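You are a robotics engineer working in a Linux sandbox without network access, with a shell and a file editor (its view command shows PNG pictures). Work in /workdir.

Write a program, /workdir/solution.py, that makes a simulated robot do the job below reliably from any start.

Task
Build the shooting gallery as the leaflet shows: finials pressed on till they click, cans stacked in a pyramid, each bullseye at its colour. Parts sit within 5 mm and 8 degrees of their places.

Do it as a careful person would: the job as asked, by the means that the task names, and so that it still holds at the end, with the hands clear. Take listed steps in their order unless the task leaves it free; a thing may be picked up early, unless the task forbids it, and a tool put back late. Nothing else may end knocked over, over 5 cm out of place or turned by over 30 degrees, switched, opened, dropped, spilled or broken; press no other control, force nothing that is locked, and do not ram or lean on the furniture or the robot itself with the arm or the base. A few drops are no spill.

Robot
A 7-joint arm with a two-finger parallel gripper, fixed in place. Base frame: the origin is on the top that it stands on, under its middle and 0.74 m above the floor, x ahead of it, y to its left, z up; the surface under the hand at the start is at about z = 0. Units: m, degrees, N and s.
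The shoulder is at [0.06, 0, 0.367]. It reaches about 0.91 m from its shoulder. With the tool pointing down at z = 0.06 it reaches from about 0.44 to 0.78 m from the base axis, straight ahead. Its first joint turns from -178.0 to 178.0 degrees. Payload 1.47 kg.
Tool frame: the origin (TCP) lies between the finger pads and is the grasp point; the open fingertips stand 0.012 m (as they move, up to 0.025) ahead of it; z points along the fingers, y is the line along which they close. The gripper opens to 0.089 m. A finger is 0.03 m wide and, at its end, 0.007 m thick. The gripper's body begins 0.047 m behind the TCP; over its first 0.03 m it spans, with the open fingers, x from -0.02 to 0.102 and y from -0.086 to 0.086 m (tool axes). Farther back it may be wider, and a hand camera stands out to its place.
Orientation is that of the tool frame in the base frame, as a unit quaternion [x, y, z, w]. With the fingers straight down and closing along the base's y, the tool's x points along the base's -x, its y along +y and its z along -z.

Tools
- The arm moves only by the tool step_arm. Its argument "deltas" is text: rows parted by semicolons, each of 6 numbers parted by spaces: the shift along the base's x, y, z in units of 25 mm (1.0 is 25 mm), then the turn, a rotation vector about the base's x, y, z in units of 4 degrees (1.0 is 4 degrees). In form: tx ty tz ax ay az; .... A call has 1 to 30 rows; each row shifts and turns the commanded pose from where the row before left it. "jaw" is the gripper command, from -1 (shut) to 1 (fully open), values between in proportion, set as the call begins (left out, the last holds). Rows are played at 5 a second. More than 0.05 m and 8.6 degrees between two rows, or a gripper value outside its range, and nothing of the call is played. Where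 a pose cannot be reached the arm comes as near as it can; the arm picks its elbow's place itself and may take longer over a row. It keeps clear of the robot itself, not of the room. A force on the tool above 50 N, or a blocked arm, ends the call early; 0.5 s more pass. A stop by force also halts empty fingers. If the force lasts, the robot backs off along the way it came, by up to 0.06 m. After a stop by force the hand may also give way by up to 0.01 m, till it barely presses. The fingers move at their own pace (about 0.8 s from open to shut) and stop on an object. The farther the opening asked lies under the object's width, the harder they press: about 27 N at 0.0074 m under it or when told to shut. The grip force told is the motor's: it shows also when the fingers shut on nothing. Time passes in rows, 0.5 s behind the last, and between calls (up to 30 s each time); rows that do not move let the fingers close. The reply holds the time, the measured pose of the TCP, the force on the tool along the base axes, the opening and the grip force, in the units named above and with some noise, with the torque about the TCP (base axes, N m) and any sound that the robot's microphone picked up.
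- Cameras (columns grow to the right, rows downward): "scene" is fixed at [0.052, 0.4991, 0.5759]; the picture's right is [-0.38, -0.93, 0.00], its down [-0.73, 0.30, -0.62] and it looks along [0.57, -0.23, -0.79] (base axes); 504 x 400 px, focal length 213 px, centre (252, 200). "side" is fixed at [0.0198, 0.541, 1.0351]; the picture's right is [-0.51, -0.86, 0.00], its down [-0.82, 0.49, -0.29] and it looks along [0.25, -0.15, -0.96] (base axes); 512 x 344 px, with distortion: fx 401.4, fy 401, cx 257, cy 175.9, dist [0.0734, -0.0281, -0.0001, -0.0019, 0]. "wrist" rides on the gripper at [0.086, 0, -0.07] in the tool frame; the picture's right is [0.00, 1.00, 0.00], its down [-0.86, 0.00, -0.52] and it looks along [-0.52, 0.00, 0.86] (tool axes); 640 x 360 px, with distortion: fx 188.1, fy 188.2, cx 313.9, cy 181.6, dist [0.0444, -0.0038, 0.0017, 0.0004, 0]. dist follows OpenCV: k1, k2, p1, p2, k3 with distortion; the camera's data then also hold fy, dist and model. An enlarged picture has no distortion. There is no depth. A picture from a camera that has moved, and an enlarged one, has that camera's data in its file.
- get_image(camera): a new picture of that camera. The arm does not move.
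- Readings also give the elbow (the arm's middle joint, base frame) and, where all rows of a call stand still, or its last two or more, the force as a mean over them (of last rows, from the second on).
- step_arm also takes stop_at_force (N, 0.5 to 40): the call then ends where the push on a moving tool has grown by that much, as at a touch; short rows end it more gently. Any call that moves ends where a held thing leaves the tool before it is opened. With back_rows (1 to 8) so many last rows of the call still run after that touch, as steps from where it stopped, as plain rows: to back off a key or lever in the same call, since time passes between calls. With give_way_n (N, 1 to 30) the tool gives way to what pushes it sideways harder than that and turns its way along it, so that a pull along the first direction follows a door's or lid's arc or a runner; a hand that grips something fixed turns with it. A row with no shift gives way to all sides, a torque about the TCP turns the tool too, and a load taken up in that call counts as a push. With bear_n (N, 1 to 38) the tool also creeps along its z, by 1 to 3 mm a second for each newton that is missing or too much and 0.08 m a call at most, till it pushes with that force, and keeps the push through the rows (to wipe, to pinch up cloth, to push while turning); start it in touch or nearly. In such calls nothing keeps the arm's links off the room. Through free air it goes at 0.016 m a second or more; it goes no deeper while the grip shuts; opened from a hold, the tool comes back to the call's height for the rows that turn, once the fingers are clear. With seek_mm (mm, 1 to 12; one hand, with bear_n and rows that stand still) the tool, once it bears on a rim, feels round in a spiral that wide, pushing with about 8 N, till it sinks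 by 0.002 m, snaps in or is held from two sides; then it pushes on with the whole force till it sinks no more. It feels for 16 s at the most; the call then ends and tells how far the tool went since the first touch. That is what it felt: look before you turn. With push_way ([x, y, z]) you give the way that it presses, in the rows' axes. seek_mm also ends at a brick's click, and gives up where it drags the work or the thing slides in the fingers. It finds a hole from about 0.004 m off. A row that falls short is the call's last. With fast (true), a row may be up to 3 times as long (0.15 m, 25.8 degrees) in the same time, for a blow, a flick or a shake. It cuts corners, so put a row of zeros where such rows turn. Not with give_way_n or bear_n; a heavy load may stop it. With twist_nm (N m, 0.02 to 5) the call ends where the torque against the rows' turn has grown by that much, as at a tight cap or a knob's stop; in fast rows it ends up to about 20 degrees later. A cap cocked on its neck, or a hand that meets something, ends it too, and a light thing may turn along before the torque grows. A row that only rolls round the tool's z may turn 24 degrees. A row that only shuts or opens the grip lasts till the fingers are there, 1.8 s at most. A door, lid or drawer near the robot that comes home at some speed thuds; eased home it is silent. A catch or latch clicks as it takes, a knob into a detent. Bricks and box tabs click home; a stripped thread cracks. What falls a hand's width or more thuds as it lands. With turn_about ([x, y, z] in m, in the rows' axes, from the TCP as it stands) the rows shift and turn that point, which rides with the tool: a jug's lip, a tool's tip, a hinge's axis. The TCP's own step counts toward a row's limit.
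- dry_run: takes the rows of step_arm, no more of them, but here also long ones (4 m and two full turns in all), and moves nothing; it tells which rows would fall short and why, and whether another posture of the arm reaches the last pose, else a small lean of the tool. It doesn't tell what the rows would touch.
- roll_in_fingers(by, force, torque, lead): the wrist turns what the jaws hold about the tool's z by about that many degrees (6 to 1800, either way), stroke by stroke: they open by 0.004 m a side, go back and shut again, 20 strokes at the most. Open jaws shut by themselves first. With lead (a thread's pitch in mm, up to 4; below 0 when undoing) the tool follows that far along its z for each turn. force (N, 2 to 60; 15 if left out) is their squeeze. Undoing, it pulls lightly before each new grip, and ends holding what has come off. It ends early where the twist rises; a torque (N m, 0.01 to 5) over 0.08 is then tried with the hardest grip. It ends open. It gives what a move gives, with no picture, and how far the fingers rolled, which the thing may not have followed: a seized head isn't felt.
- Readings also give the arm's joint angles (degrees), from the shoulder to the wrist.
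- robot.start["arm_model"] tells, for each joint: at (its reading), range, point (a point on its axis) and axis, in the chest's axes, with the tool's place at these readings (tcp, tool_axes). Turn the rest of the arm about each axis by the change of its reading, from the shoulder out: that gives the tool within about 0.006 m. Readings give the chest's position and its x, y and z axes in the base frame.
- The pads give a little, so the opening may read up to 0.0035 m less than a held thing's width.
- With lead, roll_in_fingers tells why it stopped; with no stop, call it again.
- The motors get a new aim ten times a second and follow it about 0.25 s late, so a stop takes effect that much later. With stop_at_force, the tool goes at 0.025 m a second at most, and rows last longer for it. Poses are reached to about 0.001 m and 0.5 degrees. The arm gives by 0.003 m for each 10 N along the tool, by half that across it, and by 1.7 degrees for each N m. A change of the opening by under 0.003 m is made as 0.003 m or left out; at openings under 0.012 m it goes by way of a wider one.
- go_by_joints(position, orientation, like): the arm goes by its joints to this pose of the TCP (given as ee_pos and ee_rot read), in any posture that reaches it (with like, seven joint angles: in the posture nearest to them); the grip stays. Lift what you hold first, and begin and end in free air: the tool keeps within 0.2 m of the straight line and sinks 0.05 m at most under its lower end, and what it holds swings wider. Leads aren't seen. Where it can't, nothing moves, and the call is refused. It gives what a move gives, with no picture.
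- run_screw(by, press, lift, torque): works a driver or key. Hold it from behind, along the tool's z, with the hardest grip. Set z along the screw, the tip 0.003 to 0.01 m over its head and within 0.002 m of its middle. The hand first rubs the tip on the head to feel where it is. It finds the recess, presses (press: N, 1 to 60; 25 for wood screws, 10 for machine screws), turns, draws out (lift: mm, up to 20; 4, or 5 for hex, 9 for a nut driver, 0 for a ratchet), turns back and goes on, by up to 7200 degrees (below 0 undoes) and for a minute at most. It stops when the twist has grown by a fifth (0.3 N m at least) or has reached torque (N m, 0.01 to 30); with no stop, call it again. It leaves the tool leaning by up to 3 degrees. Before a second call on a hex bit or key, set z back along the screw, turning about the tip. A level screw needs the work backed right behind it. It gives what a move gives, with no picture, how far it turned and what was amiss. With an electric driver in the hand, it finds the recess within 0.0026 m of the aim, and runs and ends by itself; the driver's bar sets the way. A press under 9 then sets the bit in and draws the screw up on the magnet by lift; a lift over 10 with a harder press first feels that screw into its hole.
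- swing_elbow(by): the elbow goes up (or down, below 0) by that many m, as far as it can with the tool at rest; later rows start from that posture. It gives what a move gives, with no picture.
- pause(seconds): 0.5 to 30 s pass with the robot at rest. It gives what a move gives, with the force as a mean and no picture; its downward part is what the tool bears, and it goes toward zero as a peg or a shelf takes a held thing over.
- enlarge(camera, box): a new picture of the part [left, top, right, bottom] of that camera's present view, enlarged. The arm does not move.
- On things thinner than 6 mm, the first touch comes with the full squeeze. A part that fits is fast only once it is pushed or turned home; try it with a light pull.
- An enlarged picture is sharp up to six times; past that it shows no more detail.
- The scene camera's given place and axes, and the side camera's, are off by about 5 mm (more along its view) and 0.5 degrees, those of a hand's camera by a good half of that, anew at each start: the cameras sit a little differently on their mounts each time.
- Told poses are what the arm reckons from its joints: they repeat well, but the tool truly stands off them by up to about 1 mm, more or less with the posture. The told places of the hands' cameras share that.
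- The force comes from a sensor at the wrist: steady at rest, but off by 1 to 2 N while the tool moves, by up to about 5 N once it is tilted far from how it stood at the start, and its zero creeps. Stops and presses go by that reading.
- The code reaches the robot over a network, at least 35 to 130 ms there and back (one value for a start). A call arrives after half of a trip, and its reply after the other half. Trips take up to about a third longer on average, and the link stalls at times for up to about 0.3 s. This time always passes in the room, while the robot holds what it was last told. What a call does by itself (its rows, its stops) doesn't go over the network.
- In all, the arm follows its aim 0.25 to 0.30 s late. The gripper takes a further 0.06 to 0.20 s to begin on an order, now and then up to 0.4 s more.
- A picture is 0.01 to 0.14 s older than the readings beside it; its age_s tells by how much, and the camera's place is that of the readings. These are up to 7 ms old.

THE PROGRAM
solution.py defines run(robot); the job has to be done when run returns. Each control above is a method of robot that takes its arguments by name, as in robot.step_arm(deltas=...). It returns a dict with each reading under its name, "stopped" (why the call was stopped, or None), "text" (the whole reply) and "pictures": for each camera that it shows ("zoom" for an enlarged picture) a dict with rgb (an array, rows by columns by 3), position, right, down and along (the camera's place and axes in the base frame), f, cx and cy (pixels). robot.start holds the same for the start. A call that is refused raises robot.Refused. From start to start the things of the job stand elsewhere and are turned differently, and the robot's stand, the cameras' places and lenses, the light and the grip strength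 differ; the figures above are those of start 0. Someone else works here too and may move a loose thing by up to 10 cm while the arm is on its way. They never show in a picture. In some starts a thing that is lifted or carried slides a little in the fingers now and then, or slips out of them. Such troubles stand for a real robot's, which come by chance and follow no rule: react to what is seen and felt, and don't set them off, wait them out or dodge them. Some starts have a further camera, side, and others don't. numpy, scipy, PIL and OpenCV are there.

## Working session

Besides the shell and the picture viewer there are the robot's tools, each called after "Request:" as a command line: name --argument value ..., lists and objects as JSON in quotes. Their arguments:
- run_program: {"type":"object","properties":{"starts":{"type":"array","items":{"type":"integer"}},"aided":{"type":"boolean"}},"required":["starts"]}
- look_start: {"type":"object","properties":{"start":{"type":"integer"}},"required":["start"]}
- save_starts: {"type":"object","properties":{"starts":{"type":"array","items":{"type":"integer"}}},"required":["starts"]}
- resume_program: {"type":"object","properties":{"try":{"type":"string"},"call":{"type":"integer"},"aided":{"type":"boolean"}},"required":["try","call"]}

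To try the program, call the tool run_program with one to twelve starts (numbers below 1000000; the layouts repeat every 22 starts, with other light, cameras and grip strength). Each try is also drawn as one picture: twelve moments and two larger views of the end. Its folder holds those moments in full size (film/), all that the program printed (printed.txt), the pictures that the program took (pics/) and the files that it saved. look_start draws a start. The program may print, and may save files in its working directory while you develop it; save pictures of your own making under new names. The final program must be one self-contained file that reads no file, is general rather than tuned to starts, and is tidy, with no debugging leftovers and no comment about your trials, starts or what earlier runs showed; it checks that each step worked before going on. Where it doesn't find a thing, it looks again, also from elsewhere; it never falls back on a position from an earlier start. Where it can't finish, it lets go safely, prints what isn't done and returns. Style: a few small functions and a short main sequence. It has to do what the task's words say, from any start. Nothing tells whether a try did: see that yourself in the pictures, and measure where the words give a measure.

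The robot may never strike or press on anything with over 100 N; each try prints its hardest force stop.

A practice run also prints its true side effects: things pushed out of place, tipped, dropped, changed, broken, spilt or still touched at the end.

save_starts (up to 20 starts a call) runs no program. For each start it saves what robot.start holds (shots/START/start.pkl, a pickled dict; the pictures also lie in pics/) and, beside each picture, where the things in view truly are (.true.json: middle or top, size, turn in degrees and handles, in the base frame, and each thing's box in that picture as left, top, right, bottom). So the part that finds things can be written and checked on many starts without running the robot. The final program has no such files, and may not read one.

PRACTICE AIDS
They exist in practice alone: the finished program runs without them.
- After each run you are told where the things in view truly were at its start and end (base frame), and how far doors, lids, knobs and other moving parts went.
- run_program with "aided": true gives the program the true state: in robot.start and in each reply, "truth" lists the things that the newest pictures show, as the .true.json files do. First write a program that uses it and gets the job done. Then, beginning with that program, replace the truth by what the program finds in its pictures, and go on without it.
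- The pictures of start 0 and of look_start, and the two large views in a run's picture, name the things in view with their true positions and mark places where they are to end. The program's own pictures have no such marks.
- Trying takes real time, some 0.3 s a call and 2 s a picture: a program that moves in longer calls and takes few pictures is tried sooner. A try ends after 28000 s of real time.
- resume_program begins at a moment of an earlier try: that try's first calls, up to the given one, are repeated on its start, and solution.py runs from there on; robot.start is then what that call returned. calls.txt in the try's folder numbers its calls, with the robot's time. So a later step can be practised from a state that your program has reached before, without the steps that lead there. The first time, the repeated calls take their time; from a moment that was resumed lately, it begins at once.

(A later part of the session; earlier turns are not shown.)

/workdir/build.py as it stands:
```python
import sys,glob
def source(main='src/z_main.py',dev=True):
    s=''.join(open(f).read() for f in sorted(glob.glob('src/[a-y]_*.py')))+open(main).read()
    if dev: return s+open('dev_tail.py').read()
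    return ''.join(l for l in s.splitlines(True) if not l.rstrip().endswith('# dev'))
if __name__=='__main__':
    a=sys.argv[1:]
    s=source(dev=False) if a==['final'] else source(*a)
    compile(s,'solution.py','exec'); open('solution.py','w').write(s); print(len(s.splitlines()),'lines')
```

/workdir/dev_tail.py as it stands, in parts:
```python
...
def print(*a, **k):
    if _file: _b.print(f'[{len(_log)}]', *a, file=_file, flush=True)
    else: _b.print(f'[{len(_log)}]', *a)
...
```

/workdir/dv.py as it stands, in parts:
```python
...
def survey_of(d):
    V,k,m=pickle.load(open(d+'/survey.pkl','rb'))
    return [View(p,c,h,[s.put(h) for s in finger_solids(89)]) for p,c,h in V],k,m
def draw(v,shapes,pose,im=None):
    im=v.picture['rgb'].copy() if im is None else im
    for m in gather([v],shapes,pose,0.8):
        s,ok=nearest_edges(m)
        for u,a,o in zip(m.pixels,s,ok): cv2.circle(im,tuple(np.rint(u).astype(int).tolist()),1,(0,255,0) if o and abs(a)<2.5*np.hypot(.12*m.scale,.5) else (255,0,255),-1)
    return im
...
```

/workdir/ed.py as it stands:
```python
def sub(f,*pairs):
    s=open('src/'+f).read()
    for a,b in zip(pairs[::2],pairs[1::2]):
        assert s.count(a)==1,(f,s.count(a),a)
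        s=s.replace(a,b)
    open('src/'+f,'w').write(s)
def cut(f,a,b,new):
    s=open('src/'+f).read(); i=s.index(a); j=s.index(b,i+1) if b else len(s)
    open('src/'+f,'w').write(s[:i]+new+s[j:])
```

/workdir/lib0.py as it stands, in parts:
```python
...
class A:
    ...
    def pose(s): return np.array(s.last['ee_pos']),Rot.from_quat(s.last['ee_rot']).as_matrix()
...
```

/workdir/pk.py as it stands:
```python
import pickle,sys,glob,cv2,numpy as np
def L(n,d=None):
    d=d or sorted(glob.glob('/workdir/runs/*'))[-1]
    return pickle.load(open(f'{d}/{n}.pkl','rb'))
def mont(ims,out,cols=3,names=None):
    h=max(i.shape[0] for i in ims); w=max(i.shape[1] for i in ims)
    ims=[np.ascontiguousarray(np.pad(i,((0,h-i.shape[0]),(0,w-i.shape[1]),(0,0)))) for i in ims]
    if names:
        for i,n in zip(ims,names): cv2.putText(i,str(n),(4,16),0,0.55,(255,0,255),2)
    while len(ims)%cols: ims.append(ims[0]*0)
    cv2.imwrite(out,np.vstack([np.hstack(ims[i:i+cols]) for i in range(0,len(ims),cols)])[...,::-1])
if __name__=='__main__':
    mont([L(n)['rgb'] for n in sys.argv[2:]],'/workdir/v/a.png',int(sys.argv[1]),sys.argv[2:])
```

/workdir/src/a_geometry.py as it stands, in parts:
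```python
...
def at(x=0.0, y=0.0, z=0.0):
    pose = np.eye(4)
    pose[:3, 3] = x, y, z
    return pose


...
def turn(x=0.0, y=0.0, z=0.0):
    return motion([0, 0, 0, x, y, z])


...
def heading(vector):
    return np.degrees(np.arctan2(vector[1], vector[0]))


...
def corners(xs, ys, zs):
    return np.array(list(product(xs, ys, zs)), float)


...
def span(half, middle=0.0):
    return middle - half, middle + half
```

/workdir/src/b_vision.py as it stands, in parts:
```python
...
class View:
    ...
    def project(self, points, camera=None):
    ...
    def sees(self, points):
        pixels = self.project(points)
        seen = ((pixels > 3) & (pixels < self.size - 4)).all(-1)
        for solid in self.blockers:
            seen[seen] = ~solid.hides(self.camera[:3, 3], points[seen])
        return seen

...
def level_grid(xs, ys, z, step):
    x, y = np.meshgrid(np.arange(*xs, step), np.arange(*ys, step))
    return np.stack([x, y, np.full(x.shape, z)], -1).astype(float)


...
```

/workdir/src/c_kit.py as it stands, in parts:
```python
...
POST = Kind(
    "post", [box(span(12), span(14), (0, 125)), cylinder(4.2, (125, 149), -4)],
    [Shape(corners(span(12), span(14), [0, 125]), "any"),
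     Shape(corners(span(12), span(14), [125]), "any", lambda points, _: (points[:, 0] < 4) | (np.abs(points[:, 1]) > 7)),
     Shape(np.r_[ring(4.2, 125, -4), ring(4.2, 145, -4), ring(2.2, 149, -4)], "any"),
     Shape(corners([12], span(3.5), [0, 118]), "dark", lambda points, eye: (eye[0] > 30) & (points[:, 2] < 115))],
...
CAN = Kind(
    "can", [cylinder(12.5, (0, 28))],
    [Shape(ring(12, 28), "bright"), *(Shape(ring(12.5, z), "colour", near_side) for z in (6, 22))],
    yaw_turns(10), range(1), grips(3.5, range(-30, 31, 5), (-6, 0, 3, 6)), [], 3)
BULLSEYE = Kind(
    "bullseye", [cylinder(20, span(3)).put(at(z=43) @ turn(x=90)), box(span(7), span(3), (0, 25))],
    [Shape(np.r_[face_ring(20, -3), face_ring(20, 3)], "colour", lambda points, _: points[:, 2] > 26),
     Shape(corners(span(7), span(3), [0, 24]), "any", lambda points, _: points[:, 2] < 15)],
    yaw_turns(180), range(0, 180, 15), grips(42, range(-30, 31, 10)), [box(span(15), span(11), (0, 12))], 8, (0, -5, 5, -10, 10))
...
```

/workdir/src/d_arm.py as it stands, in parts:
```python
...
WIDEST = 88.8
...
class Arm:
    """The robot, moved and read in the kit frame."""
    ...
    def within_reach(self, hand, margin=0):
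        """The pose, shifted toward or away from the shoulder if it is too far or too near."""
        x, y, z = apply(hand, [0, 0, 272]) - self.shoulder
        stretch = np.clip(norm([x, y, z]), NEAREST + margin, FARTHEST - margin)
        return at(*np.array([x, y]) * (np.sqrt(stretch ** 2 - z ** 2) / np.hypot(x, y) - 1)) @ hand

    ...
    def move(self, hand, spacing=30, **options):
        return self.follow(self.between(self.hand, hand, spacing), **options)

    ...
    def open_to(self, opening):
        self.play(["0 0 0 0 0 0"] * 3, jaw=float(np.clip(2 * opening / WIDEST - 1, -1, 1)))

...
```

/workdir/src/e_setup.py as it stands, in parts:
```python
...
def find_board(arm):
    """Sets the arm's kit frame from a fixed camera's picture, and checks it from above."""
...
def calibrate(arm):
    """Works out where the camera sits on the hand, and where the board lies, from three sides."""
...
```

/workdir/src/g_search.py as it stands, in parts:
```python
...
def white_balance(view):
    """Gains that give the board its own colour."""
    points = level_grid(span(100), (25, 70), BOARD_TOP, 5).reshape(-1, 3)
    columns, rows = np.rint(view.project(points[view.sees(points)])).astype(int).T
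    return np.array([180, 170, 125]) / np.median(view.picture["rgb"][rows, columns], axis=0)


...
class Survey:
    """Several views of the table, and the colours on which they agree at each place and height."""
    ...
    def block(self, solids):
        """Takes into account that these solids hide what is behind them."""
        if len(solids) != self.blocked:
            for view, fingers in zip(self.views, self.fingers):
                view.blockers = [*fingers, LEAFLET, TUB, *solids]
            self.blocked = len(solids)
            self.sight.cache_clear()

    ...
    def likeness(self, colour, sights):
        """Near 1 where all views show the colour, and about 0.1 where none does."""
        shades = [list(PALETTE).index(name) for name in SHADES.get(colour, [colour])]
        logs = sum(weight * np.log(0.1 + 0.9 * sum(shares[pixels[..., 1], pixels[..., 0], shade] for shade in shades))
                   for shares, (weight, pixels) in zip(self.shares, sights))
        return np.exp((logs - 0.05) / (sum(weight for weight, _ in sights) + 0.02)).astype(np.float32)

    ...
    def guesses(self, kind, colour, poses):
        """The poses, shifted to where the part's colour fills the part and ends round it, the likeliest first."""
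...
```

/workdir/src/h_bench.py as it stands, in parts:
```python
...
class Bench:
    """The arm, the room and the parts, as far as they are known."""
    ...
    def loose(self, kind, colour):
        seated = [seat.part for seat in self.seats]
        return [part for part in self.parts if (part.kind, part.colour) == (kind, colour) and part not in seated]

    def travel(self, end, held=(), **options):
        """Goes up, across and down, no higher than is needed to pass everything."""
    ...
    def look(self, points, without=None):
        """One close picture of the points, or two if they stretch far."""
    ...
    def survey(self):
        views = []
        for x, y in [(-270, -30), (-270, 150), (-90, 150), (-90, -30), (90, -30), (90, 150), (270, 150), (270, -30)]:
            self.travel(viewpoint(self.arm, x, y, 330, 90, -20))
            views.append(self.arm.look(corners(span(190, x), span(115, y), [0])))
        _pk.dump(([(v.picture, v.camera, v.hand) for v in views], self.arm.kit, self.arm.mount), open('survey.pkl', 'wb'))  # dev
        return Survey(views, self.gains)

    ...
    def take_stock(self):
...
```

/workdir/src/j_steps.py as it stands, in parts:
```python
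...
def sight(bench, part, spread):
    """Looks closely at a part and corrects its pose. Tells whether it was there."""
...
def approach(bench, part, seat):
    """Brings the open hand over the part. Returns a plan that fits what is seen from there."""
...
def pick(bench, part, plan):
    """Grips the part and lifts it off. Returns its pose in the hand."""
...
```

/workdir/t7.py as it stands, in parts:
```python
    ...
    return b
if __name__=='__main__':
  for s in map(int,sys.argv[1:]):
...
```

View /workdir/v/a.png

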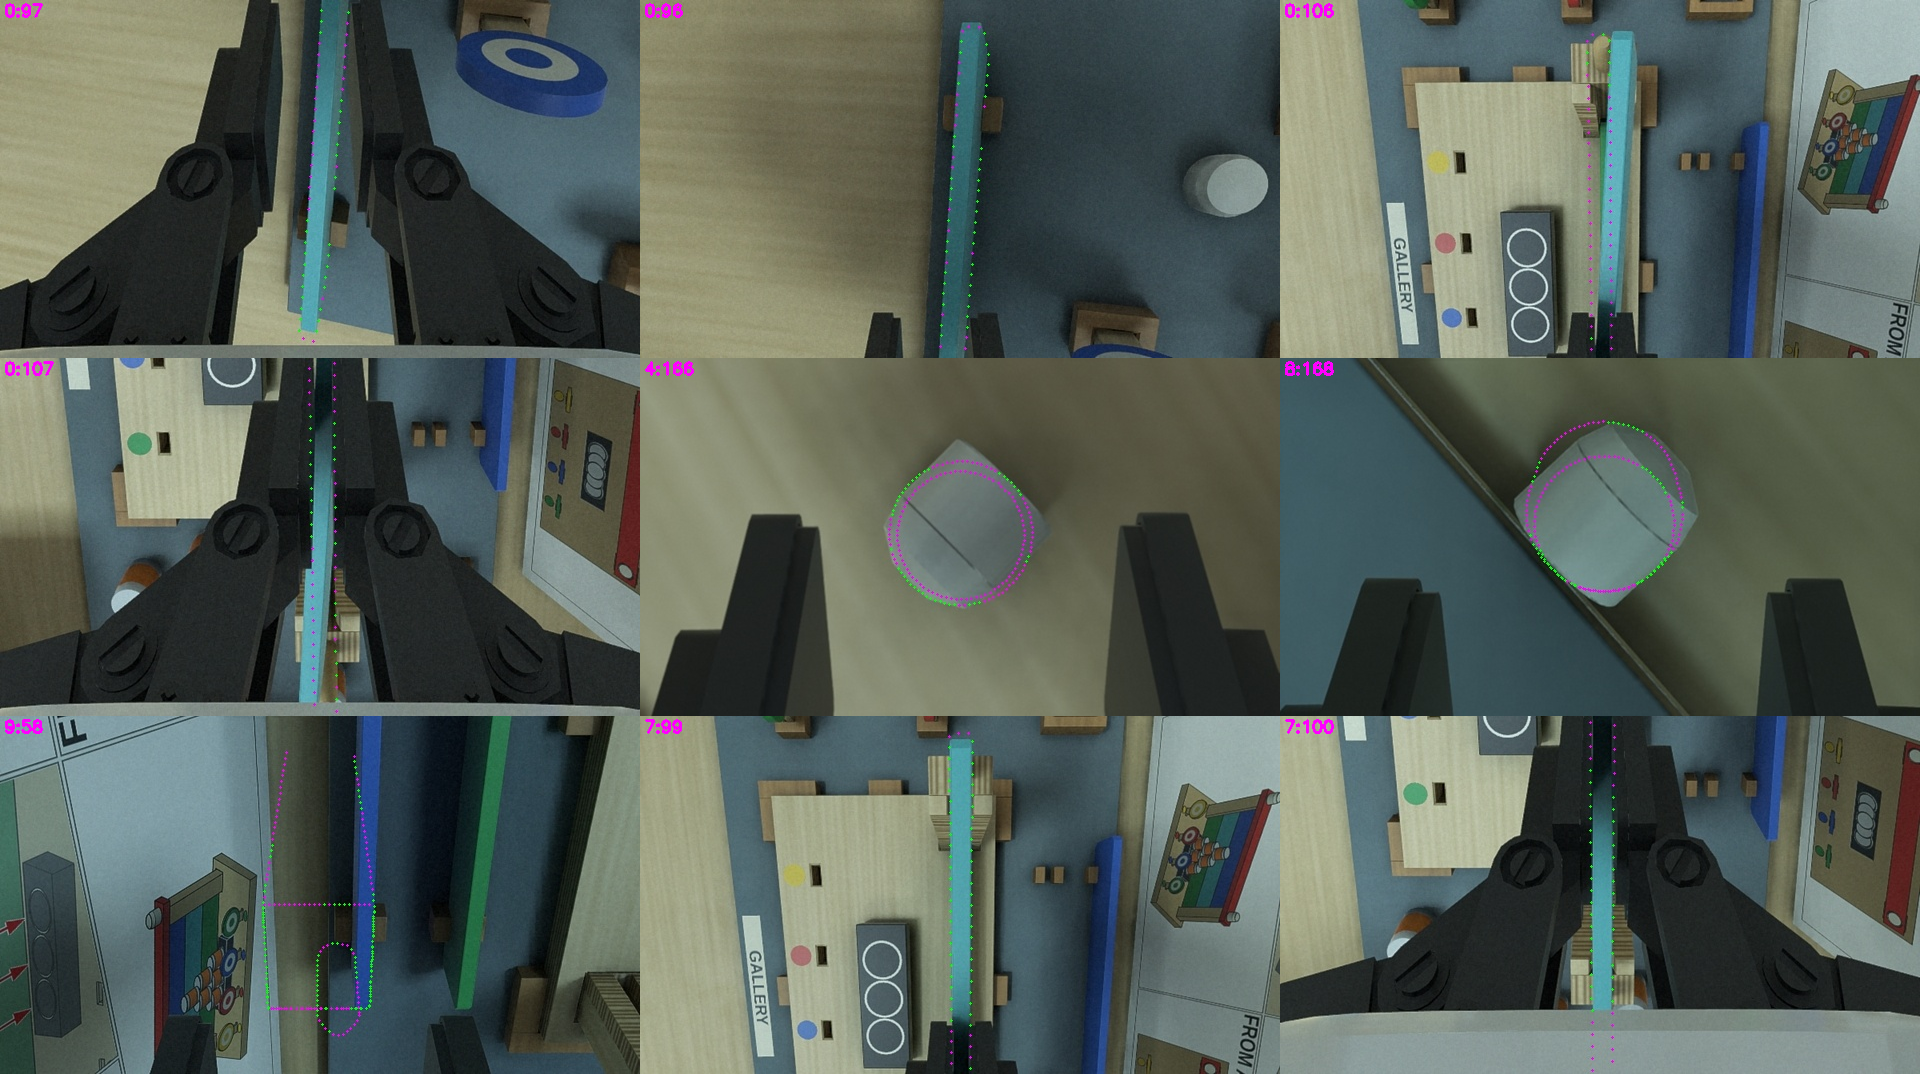

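View /workdir/runs/011_start5/film.png

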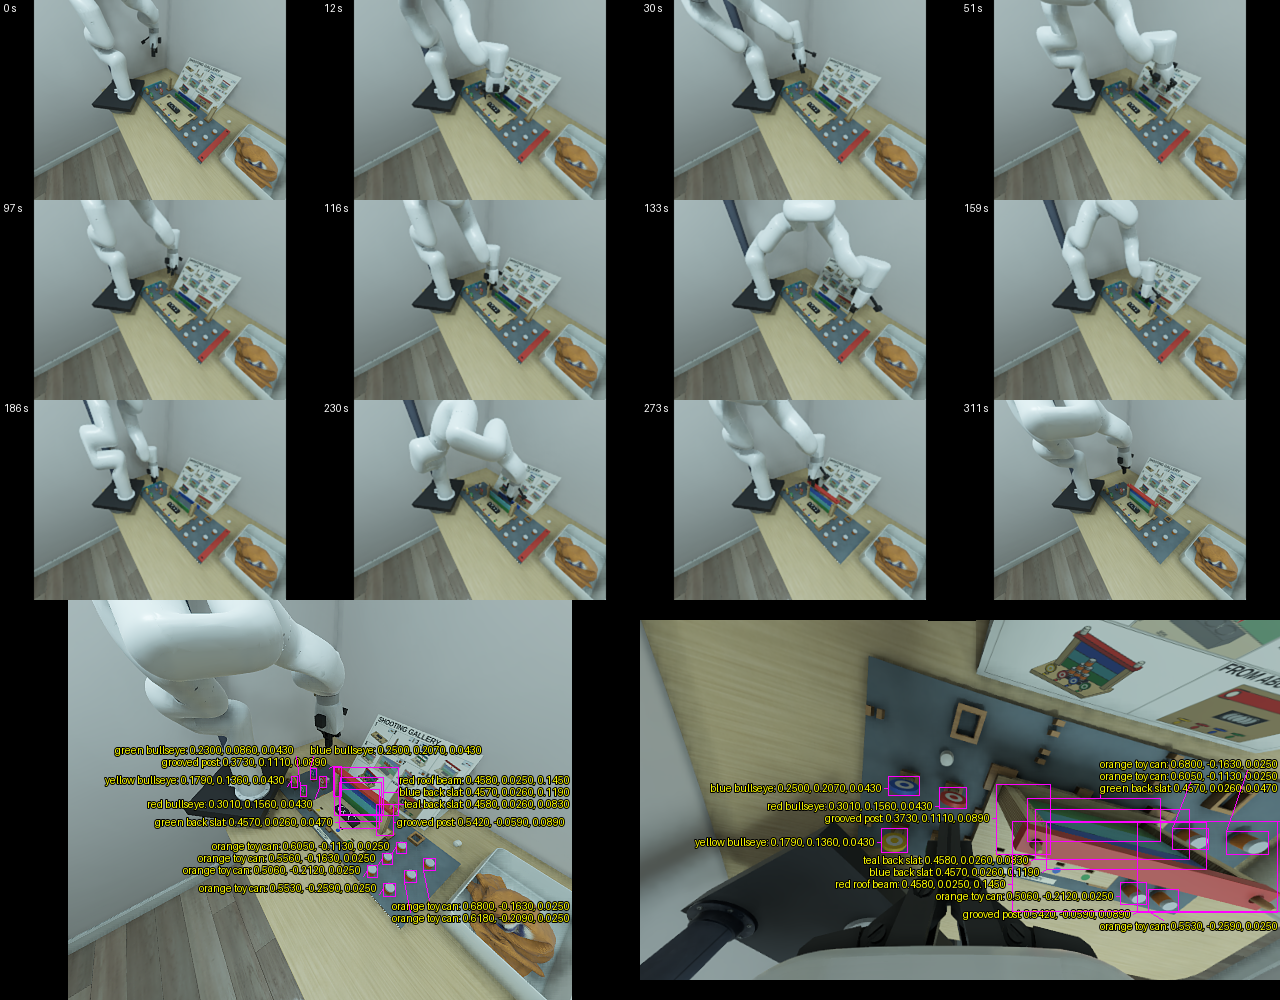

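```bash
cd /workdir; cat t5.py; cat > t8.py <<'E'
from dv import *
V,k,m=survey_of('runs/011_start9')
mont([draw(v,POST.shapes,at(210,135)@turn(z=180)) for v in V[4:]],'v/a.png',2,['4','5','6','7'])
for v in V: print(v.camera[:3,3])
E
python3 t8.py
```

```text
from dv import *
import dv
class A: pass
for d in sys.argv[1:]:
    V,k,m=survey_of(d); t=time.time(); print(d)
    for v in V: v.blockers+= [LEAFLET,TUB]
    a=A(); a.kit=k; a.shoulder=[1]; b=Bench(a,white_balance(V[3])); b.survey=lambda: Survey(V,b.gains); b.take_stock(); print(time.time()-t)
[-280.13  136.5   327.64]
[-270.51  168.62  326.89]
[-90.36 168.28 328.23]
[-49.78   9.43 327.75]
[ 90.11 -12.21 327.95]
[ 89.66 167.8  327.73]
[270.4  168.68 327.21]
[270.72 -12.24 328.02]
```

View /workdir/v/a.png

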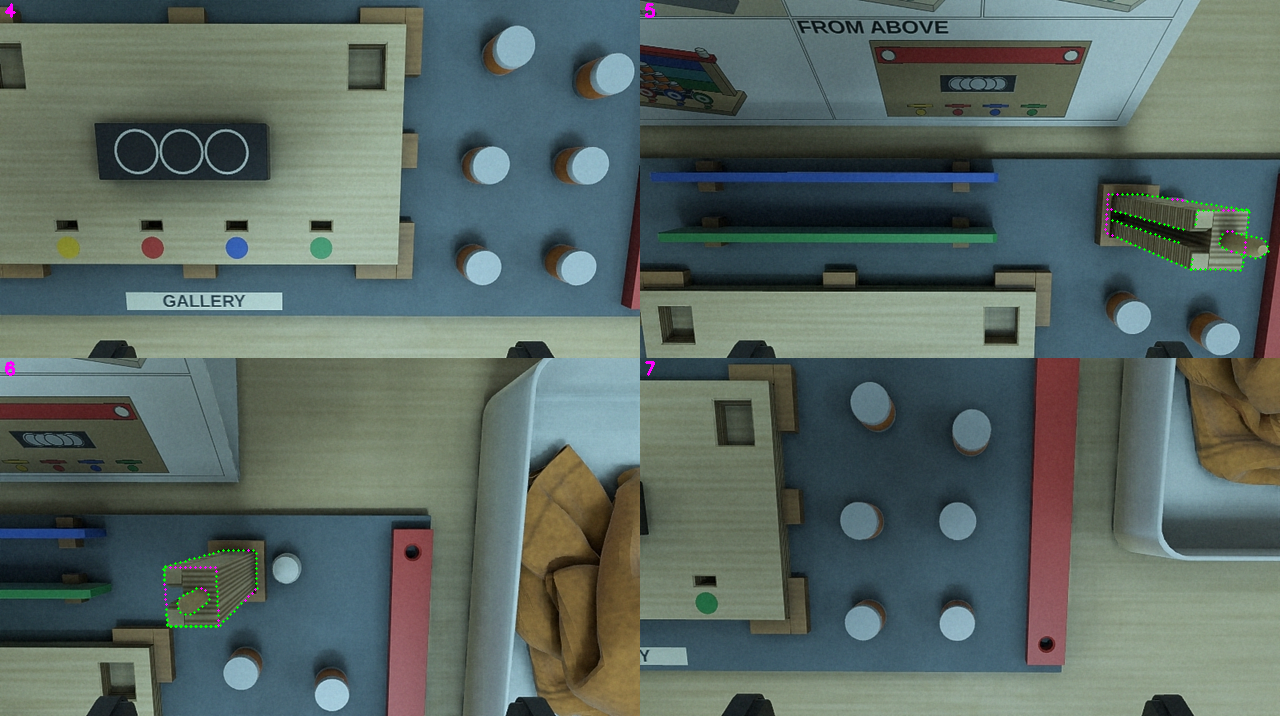

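```bash
cd /workdir; cat > t8.py <<'E'
from dv import *
V,k,m=survey_of('runs/011_start9')
S=Survey(V,white_balance(V[3])); S.block([])
for s,p in S.guesses(POST,'wood',[turn(z=y) for y in POST.yaws])[:14]: print(round(float(s),2),p[:2,3],round(heading(p[:,0])))
ims=[cv2.cvtColor((S.likeness('wood',S.sight(z))[::-1]*255).astype(np.uint8),cv2.COLOR_GRAY2RGB) for z in (5,29,59,89,119)]
ims=[cv2.resize(i,None,fx=2,fy=2) for i in ims]
cols=np.array([(230,200,140),(130,90,40),(80,100,130),(0,0,0),(255,255,255),(255,128,0),(255,0,0),(255,255,0),(0,160,0),(0,200,200),(0,0,255)])
ims.append(cv2.resize((S.shares[5]@cols).astype(np.uint8),(600,360)))
mont(ims,'v/a.png',3,list('abcdef'))
E
python3 t8.py
```

```text
0.45 [-15. 183.] 90
0.44 [-39. 183.] 90
0.44 [-219.  132.] 0
0.43 [-177.  183.] 90
0.43 [-150.  183.] 90
0.43 [219. 132.] 0
0.43 [186. 186.] 0
0.42 [-204.  132.] 0
0.37 [-90. 183.] 90
0.37 [ 27. -33.] 0
0.36 [-234.  189.] 0
0.36 [234. 189.] 0
0.36 [147. 183.] 90
0.33 [126. 183.] 90
```

View /workdir/v/a.png

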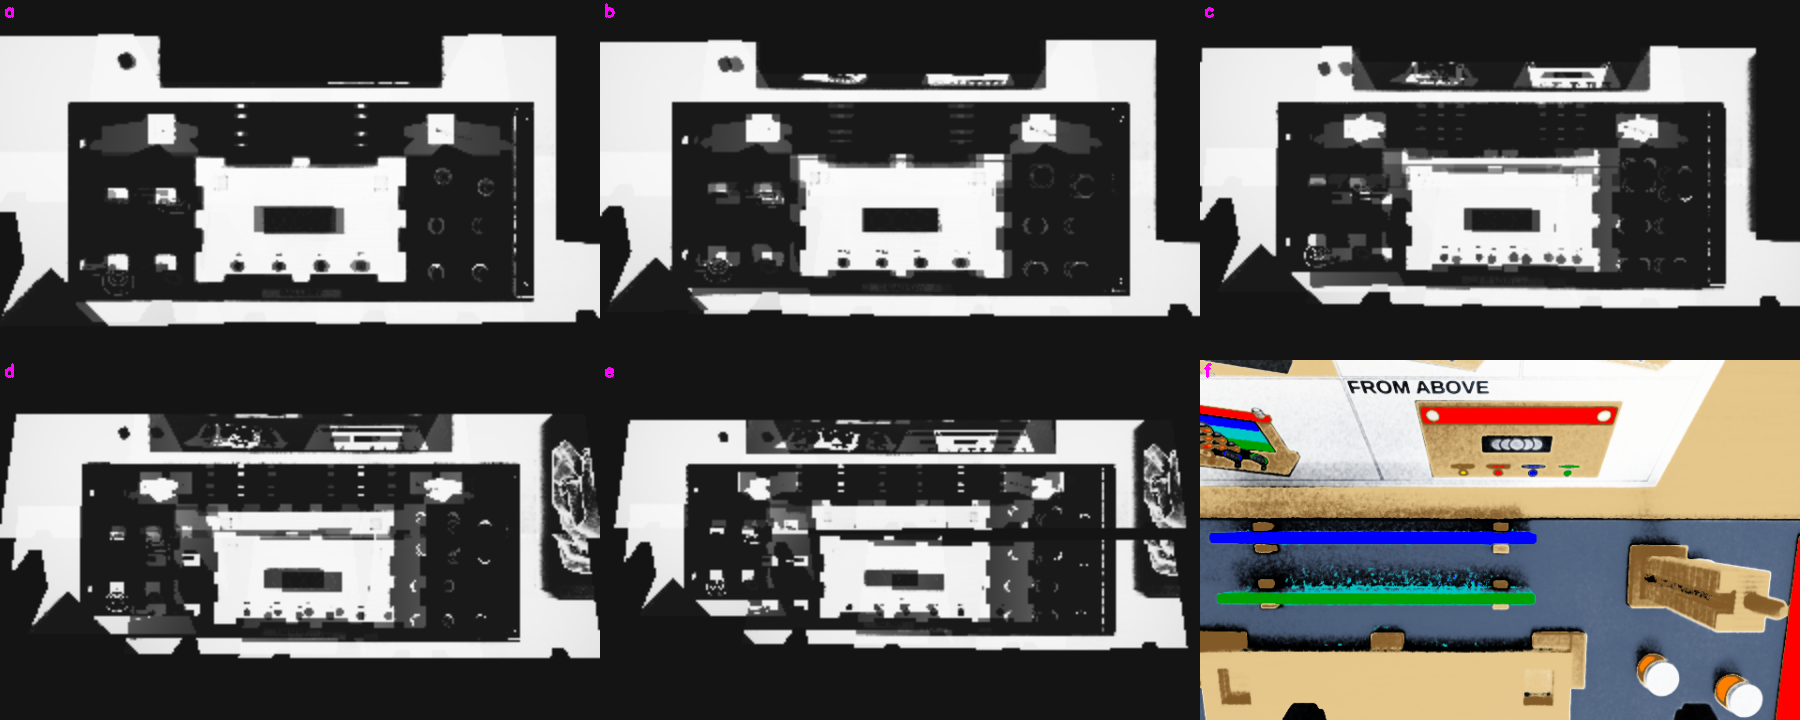

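```bash
cd /workdir; python3 - <<'E'
from ed import *
sub('h_bench.py',"""            views.append(self.arm.look(corners(span(190, x), span(115, y), [0])))
""","""            views += [self.arm.look(corners(span(190, x), span(115, y), [0])), self.arm.look()]
""","return Survey(views, self.gains)","return Survey(views[::2], self.gains)")
E
cat > x/drop.py <<'E'
def run(robot):
    arm = Arm(robot)
    gains = white_balance(find_board(arm))
    calibrate(arm)
    bench = Bench(arm, gains)
    bench.take_stock()
    import shutil; shutil.copy('survey.pkl', 'survey0.pkl')
    rnd = np.random.default_rng(int(abs(arm.mount[0, 3]) * 1e4))
    S = bench.seats
    order = [S[8], S[9], S[6], S[14 + rnd.integers(2)], S[16 + rnd.integers(2)], S[rnd.integers(2)], S[2 + 2 * rnd.integers(2)]]
    for seat in order:
        try:
            part = min(bench.loose(seat.kind, seat.colour), key=lambda part: norm(part.pose[:3, 3] - seat.pose[:3, 3]))
            plan = approach(bench, part, seat)
            held = pick(bench, part, plan)
            share = rnd.uniform(0.05, 0.6)
            hand = arm.hand.copy()
            hand[:2, 3] += share * (seat.pose[:2, 3] - hand[:2, 3])
            hand[2, 3] = (seat.entry + 30 + plan.grip[2, 3]) + (20 if seat.kind in (CAN, BULLSEYE) else 0)
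            bench.travel(arm.within_reach(hand), (part, held))
            arm.open_to(60)
            print('dropped', part.kind.name, part.colour, (arm.hand @ held)[:3, 3])
            bench.parts.remove(part)
            arm.move(at(z=30) @ arm.hand)
        except (Trouble, ValueError) as t:
            print('trouble', t)
            arm.open_to(40); arm.move(at(z=60) @ arm.hand)
    arm.open_to(WIDEST)
    bench.survey()
E
python3 build.py x/drop.py
```

```text
1158 lines
```

Request:
run_program --starts '[2,5,7,9,13]'

```text
start 2: the program ran to its end; ended at 284 s after 157 calls; force stops 0; side effects: none; picture: runs/012_start2/film.png
truly, at the start (base frame, m): grooved post middle [0.505, -0.423, 0.086], turned -180.0 degrees; grooved post middle [0.085, -0.423, 0.086], turned 0.0 degrees; green back slat middle [0.295, -0.41, 0.029], turned 180.0 degrees; teal back slat middle [0.63, -0.313, 0.029], turned -90.0 degrees; blue back slat middle [0.295, -0.45, 0.029], turned 180.0 degrees; red roof beam middle [-0.04, -0.313, 0.017], turned -90.0 degrees; yellow bullseye middle [0.57, -0.223, 0.043], turned 180.0 degrees; red bullseye middle [0.498, -0.323, 0.043], turned 180.0 degrees; blue bullseye middle [0.57, -0.323, 0.043], turned 180.0 degrees; green bullseye middle [0.498, -0.223, 0.043], turned 180.0 degrees; orange toy can middle [0.143, -0.4, 0.025], turned -147.0 degrees; orange toy can middle [0.031, -0.319, 0.025], turned -101.0 degrees; orange toy can middle [0.092, -0.278, 0.025], turned 180.0 degrees; orange toy can middle [0.026, -0.278, 0.025], turned 180.0 degrees; orange toy can middle [0.092, -0.208, 0.025], turned 180.0 degrees; orange toy can middle [0.026, -0.208, 0.025], turned 180.0 degrees
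truly, at the end (base frame, m): grooved post middle [0.505, -0.423, 0.086], turned -180.0 degrees; grooved post middle [0.042, -0.344, 0.023], turned 3.0 degrees; green back slat middle [0.285, -0.408, 0.026], turned -172.0 degrees; teal back slat middle [0.63, -0.313, 0.029], turned -90.0 degrees; blue back slat middle [0.295, -0.45, 0.029], turned -180.0 degrees; red roof beam middle [-0.04, -0.313, 0.017], turned -90.0 degrees; yellow bullseye middle [0.538, -0.192, 0.014], turned -179.0 degrees; red bullseye middle [0.498, -0.323, 0.043], turned -180.0 degrees; blue bullseye middle [0.57, -0.323, 0.043], turned -180.0 degrees; green bullseye middle [0.406, -0.083, 0.003], turned 92.0 degrees; orange toy can middle [0.222, -0.384, 0.023], turned -171.0 degrees; orange toy can middle [0.031, -0.316, 0.025], turned -100.0 degrees; orange toy can middle [0.206, -0.283, 0.043], turned -180.0 degrees; orange toy can middle [0.026, -0.278, 0.025], turned -180.0 degrees; orange toy can middle [0.092, -0.208, 0.025], turned -180.0 degrees; orange toy can middle [0.026, -0.208, 0.025], turned -180.0 degrees
calls 157 pictures 48 real s 196

start 5: the program ran to its end; ended at 282 s after 157 calls; force stops 0; side effects: none; picture: runs/012_start5/film.png
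truly, at the start (base frame, m): grooved post middle [0.366, 0.232, 0.086], turned -45.0 degrees; grooved post middle [0.663, -0.065, 0.086], turned 135.0 degrees; green back slat middle [0.506, 0.074, 0.029], turned -45.0 degrees; teal back slat middle [0.2, 0.243, 0.029], turned 45.0 degrees; blue back slat middle [0.534, 0.103, 0.029], turned -45.0 degrees; red roof beam middle [0.674, -0.231, 0.017], turned 45.0 degrees; yellow bullseye middle [0.179, 0.136, 0.043], turned -45.0 degrees; red bullseye middle [0.301, 0.156, 0.043], turned -45.0 degrees; blue bullseye middle [0.25, 0.207, 0.043], turned -45.0 degrees; green bullseye middle [0.23, 0.086, 0.043], turned -45.0 degrees; orange toy can middle [0.605, -0.113, 0.025], turned -45.0 degrees; orange toy can middle [0.68, -0.163, 0.025], turned -4.0 degrees; orange toy can middle [0.556, -0.163, 0.025], turned -45.0 degrees; orange toy can middle [0.618, -0.209, 0.025], turned 122.0 degrees; orange toy can middle [0.506, -0.212, 0.025], turned -45.0 degrees; orange toy can middle [0.553, -0.259, 0.025], turned -45.0 degrees
truly, at the end (base frame, m): grooved post middle [0.366, 0.232, 0.086], turned -45.0 degrees; grooved post middle [0.741, -0.112, 0.025], turned -83.0 degrees; green back slat middle [0.501, 0.071, 0.041], turned -45.0 degrees; teal back slat middle [0.2, 0.243, 0.029], turned 45.0 degrees; blue back slat middle [0.534, 0.103, 0.029], turned -45.0 degrees; red roof beam middle [0.673, -0.234, 0.017], turned 44.0 degrees; yellow bullseye middle [0.198, 0.114, 0.043], turned -43.0 degrees; red bullseye middle [0.301, 0.156, 0.043], turned -45.0 degrees; blue bullseye middle [0.25, 0.207, 0.043], turned -45.0 degrees; green bullseye middle [0.282, -0.03, 0.014], turned -136.0 degrees; orange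 toy can middle [0.549, -0.081, 0.043], turned -57.0 degrees; orange toy can middle [0.68, -0.163, 0.025], turned -4.0 degrees; orange toy can middle [0.471, -0.073, 0.043], turned -58.0 degrees; orange toy can middle [0.618, -0.209, 0.025], turned 122.0 degrees; orange toy can middle [0.506, -0.212, 0.025], turned -45.0 degrees; orange toy can middle [0.553, -0.259, 0.025], turned -45.0 degrees
calls 157 pictures 48 real s 191

start 7: the program ran to its end; ended at 264 s after 154 calls; force stops 0; side effects: none; picture: runs/012_start7/film.png
truly, at the start (base frame, m): grooved post middle [0.655, -0.373, 0.086], turned -180.0 degrees; grooved post middle [0.235, -0.373, 0.086], turned 0.0 degrees; green back slat middle [0.445, -0.36, 0.029], turned -180.0 degrees; teal back slat middle [0.78, -0.263, 0.029], turned -90.0 degrees; blue back slat middle [0.445, -0.4, 0.029], turned -180.0 degrees; red roof beam middle [0.11, -0.263, 0.017], turned -90.0 degrees; yellow bullseye middle [0.72, -0.173, 0.043], turned -180.0 degrees; red bullseye middle [0.648, -0.273, 0.043], turned -180.0 degrees; blue bullseye middle [0.72, -0.273, 0.043], turned -180.0 degrees; green bullseye middle [0.648, -0.173, 0.043], turned -180.0 degrees; orange toy can middle [0.242, -0.298, 0.025], turned -180.0 degrees; orange toy can middle [0.188, -0.313, 0.025], turned 92.0 degrees; orange toy can middle [0.242, -0.228, 0.025], turned -180.0 degrees; orange toy can middle [0.171, -0.254, 0.025], turned -135.0 degrees; orange toy can middle [0.242, -0.158, 0.025], turned -180.0 degrees; orange toy can middle [0.176, -0.158, 0.025], turned -180.0 degrees
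truly, at the end (base frame, m): grooved post middle [0.62, -0.341, 0.086], turned 177.0 degrees; grooved post middle [0.235, -0.373, 0.086], turned 0.0 degrees; green back slat middle [0.439, -0.336, 0.029], turned -180.0 degrees; teal back slat middle [0.78, -0.263, 0.029], turned -90.0 degrees; blue back slat middle [0.445, -0.4, 0.029], turned 180.0 degrees; red roof beam middle [0.11, -0.263, 0.017], turned -90.0 degrees; yellow bullseye middle [0.72, -0.173, 0.043], turned -180.0 degrees; red bullseye middle [0.648, -0.273, 0.043], turned 180.0 degrees; blue bullseye middle [0.619, -0.246, 0.033], turned 179.0 degrees; green bullseye middle [0.648, -0.173, 0.043], turned 180.0 degrees; orange toy can middle [0.308, -0.28, 0.043], turned 165.0 degrees; orange toy can middle [0.188, -0.313, 0.025], turned 92.0 degrees; orange toy can middle [0.266, -0.23, 0.024], turned -91.0 degrees; orange toy can middle [0.171, -0.254, 0.025], turned -136.0 degrees; orange toy can middle [0.242, -0.158, 0.025], turned 180.0 degrees; orange toy can middle [0.176, -0.158, 0.025], turned 180.0 degrees
calls 154 pictures 48 real s 185

start 9: the program ran to its end; ended at 267 s after 152 calls; force stops 0; side effects: none; picture: runs/012_start9/film.png
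truly, at the start (base frame, m): grooved post middle [0.366, 0.232, 0.086], turned -45.0 degrees; grooved post middle [0.663, -0.065, 0.086], turned 135.0 degrees; green back slat middle [0.506, 0.074, 0.029], turned -45.0 degrees; teal back slat middle [0.2, 0.243, 0.029], turned 45.0 degrees; blue back slat middle [0.534, 0.103, 0.029], turned -45.0 degrees; red roof beam middle [0.674, -0.231, 0.017], turned 45.0 degrees; yellow bullseye middle [0.179, 0.136, 0.043], turned -45.0 degrees; red bullseye middle [0.301, 0.156, 0.043], turned -45.0 degrees; blue bullseye middle [0.25, 0.207, 0.043], turned -45.0 degrees; green bullseye middle [0.23, 0.086, 0.043], turned -45.0 degrees; orange toy can middle [0.615, -0.117, 0.025], turned -101.0 degrees; orange toy can middle [0.65, -0.175, 0.025], turned -82.0 degrees; orange toy can middle [0.556, -0.163, 0.025], turned -45.0 degrees; orange toy can middle [0.602, -0.209, 0.025], turned -45.0 degrees; orange toy can middle [0.506, -0.212, 0.025], turned -45.0 degrees; orange toy can middle [0.553, -0.259, 0.025], turned -45.0 degrees
truly, at the end (base frame, m): 
calls 152 pictures 49 real s 187

start 13: the program ran to its end; ended at 262 s after 152 calls; force stops 0; side effects: none; picture: runs/012_start13/film.png
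truly, at the start (base frame, m): grooved post middle [0.555, -0.423, 0.086], turned -180.0 degrees; grooved post middle [0.135, -0.423, 0.086], turned 0.0 degrees; green back slat middle [0.345, -0.41, 0.029], turned -180.0 degrees; teal back slat middle [0.68, -0.313, 0.029], turned -90.0 degrees; blue back slat middle [0.345, -0.45, 0.029], turned -180.0 degrees; red roof beam middle [0.01, -0.313, 0.017], turned -90.0 degrees; yellow bullseye middle [0.62, -0.223, 0.043], turned -180.0 degrees; red bullseye middle [0.548, -0.323, 0.043], turned -180.0 degrees; blue bullseye middle [0.62, -0.323, 0.043], turned -180.0 degrees; green bullseye middle [0.548, -0.223, 0.043], turned -180.0 degrees; orange toy can middle [0.142, -0.348, 0.025], turned -180.0 degrees; orange toy can middle [0.056, -0.323, 0.025], turned -67.0 degrees; orange toy can middle [0.156, -0.253, 0.025], turned -54.0 degrees; orange toy can middle [0.076, -0.278, 0.025], turned -180.0 degrees; orange toy can middle [0.142, -0.208, 0.025], turned -180.0 degrees; orange toy can middle [0.076, -0.208, 0.025], turned -180.0 degrees
truly, at the end (base frame, m): grooved post middle [0.45, -0.376, 0.039], turned 90.0 degrees; grooved post middle [0.135, -0.423, 0.086], turned 0.0 degrees; green back slat middle [0.345, -0.411, 0.029], turned -180.0 degrees; teal back slat middle [0.68, -0.313, 0.029], turned -90.0 degrees; blue back slat middle [0.337, -0.399, 0.029], turned -180.0 degrees; red roof beam middle [0.01, -0.313, 0.017], turned -90.0 degrees; yellow bullseye middle [0.589, -0.225, 0.043], turned -178.0 degrees; red bullseye middle [0.548, -0.323, 0.043], turned 180.0 degrees; blue bullseye middle [0.564, -0.307, 0.043], turned 177.0 degrees; green bullseye middle [0.548, -0.223, 0.043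], turned 180.0 degrees; orange toy can middle [0.214, -0.327, 0.043], turned 169.0 degrees; orange toy can middle [0.056, -0.323, 0.025], turned -67.0 degrees; orange toy can middle [0.141, -0.26, 0.025], turned -125.0 degrees; orange toy can middle [0.076, -0.278, 0.025], turned 180.0 degrees; orange toy can middle [0.142, -0.208, 0.025], turned 180.0 degrees; orange toy can middle [0.076, -0.208, 0.025], turned 180.0 degrees
calls 152 pictures 48 real s 179
```

```bash
cd /workdir; grep -E "dropped|trouble|stopped'|heard" runs/012_start9/log.txt | cut -c1-150; grep -hE "trouble|left the" runs/012_*/log.txt | cut -c1-150; cat > top.py <<'E'
from dv import *
def top(V,step=1.2):
    g=level_grid(span(430),(-200,280),8,step); best=np.zeros(g.shape[:2]); im=np.zeros(g.shape,np.uint8)
    for v in V:
        r=v.camera[:3,3]-g; w=v.sees(g)*(r[...,2]/norm(r,axis=-1))*(1 if 'dist' not in v.picture else .5)
        p=v.project(g).astype(np.float32); c=cv2.remap(v.picture['rgb'],p[...,0],p[...,1],cv2.INTER_LINEAR)
        im[w>best]=c[w>best]; best=np.maximum(w,best)
    return np.ascontiguousarray(im[::-1])
if __name__=='__main__':
    ds=sys.argv[1:]; mont([top(survey_of(d)[0]) for d in ds],'v/a.png',2,[d[-8:] for d in ds])
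E
python3 top.py runs/012_*
```

```text
[54] dropped can orange [145.35  -8.19  86.13]
[66] dropped can orange [160.43 -63.24  85.71]
[76] trouble it is no longer where it was
[89] dropped bullseye red [-107.87  -12.89   67.95]
[100] dropped bullseye green [-39.48 -57.73  67.41]
[111] dropped post wood [-178.08  104.79   48.84]
[126]   ! step_arm {'heard': 'thud'}
[126] dropped slat blue [ 13.77 111.19 158.12]
[73] trouble it is no longer where it was
[90]   ! step_arm {'stopped': 'stopped in row 7: the held thing left the tool; the commanded pose is now the measured one', 'stopped in row 7': 'the h
[76] trouble it is no longer where it was
```

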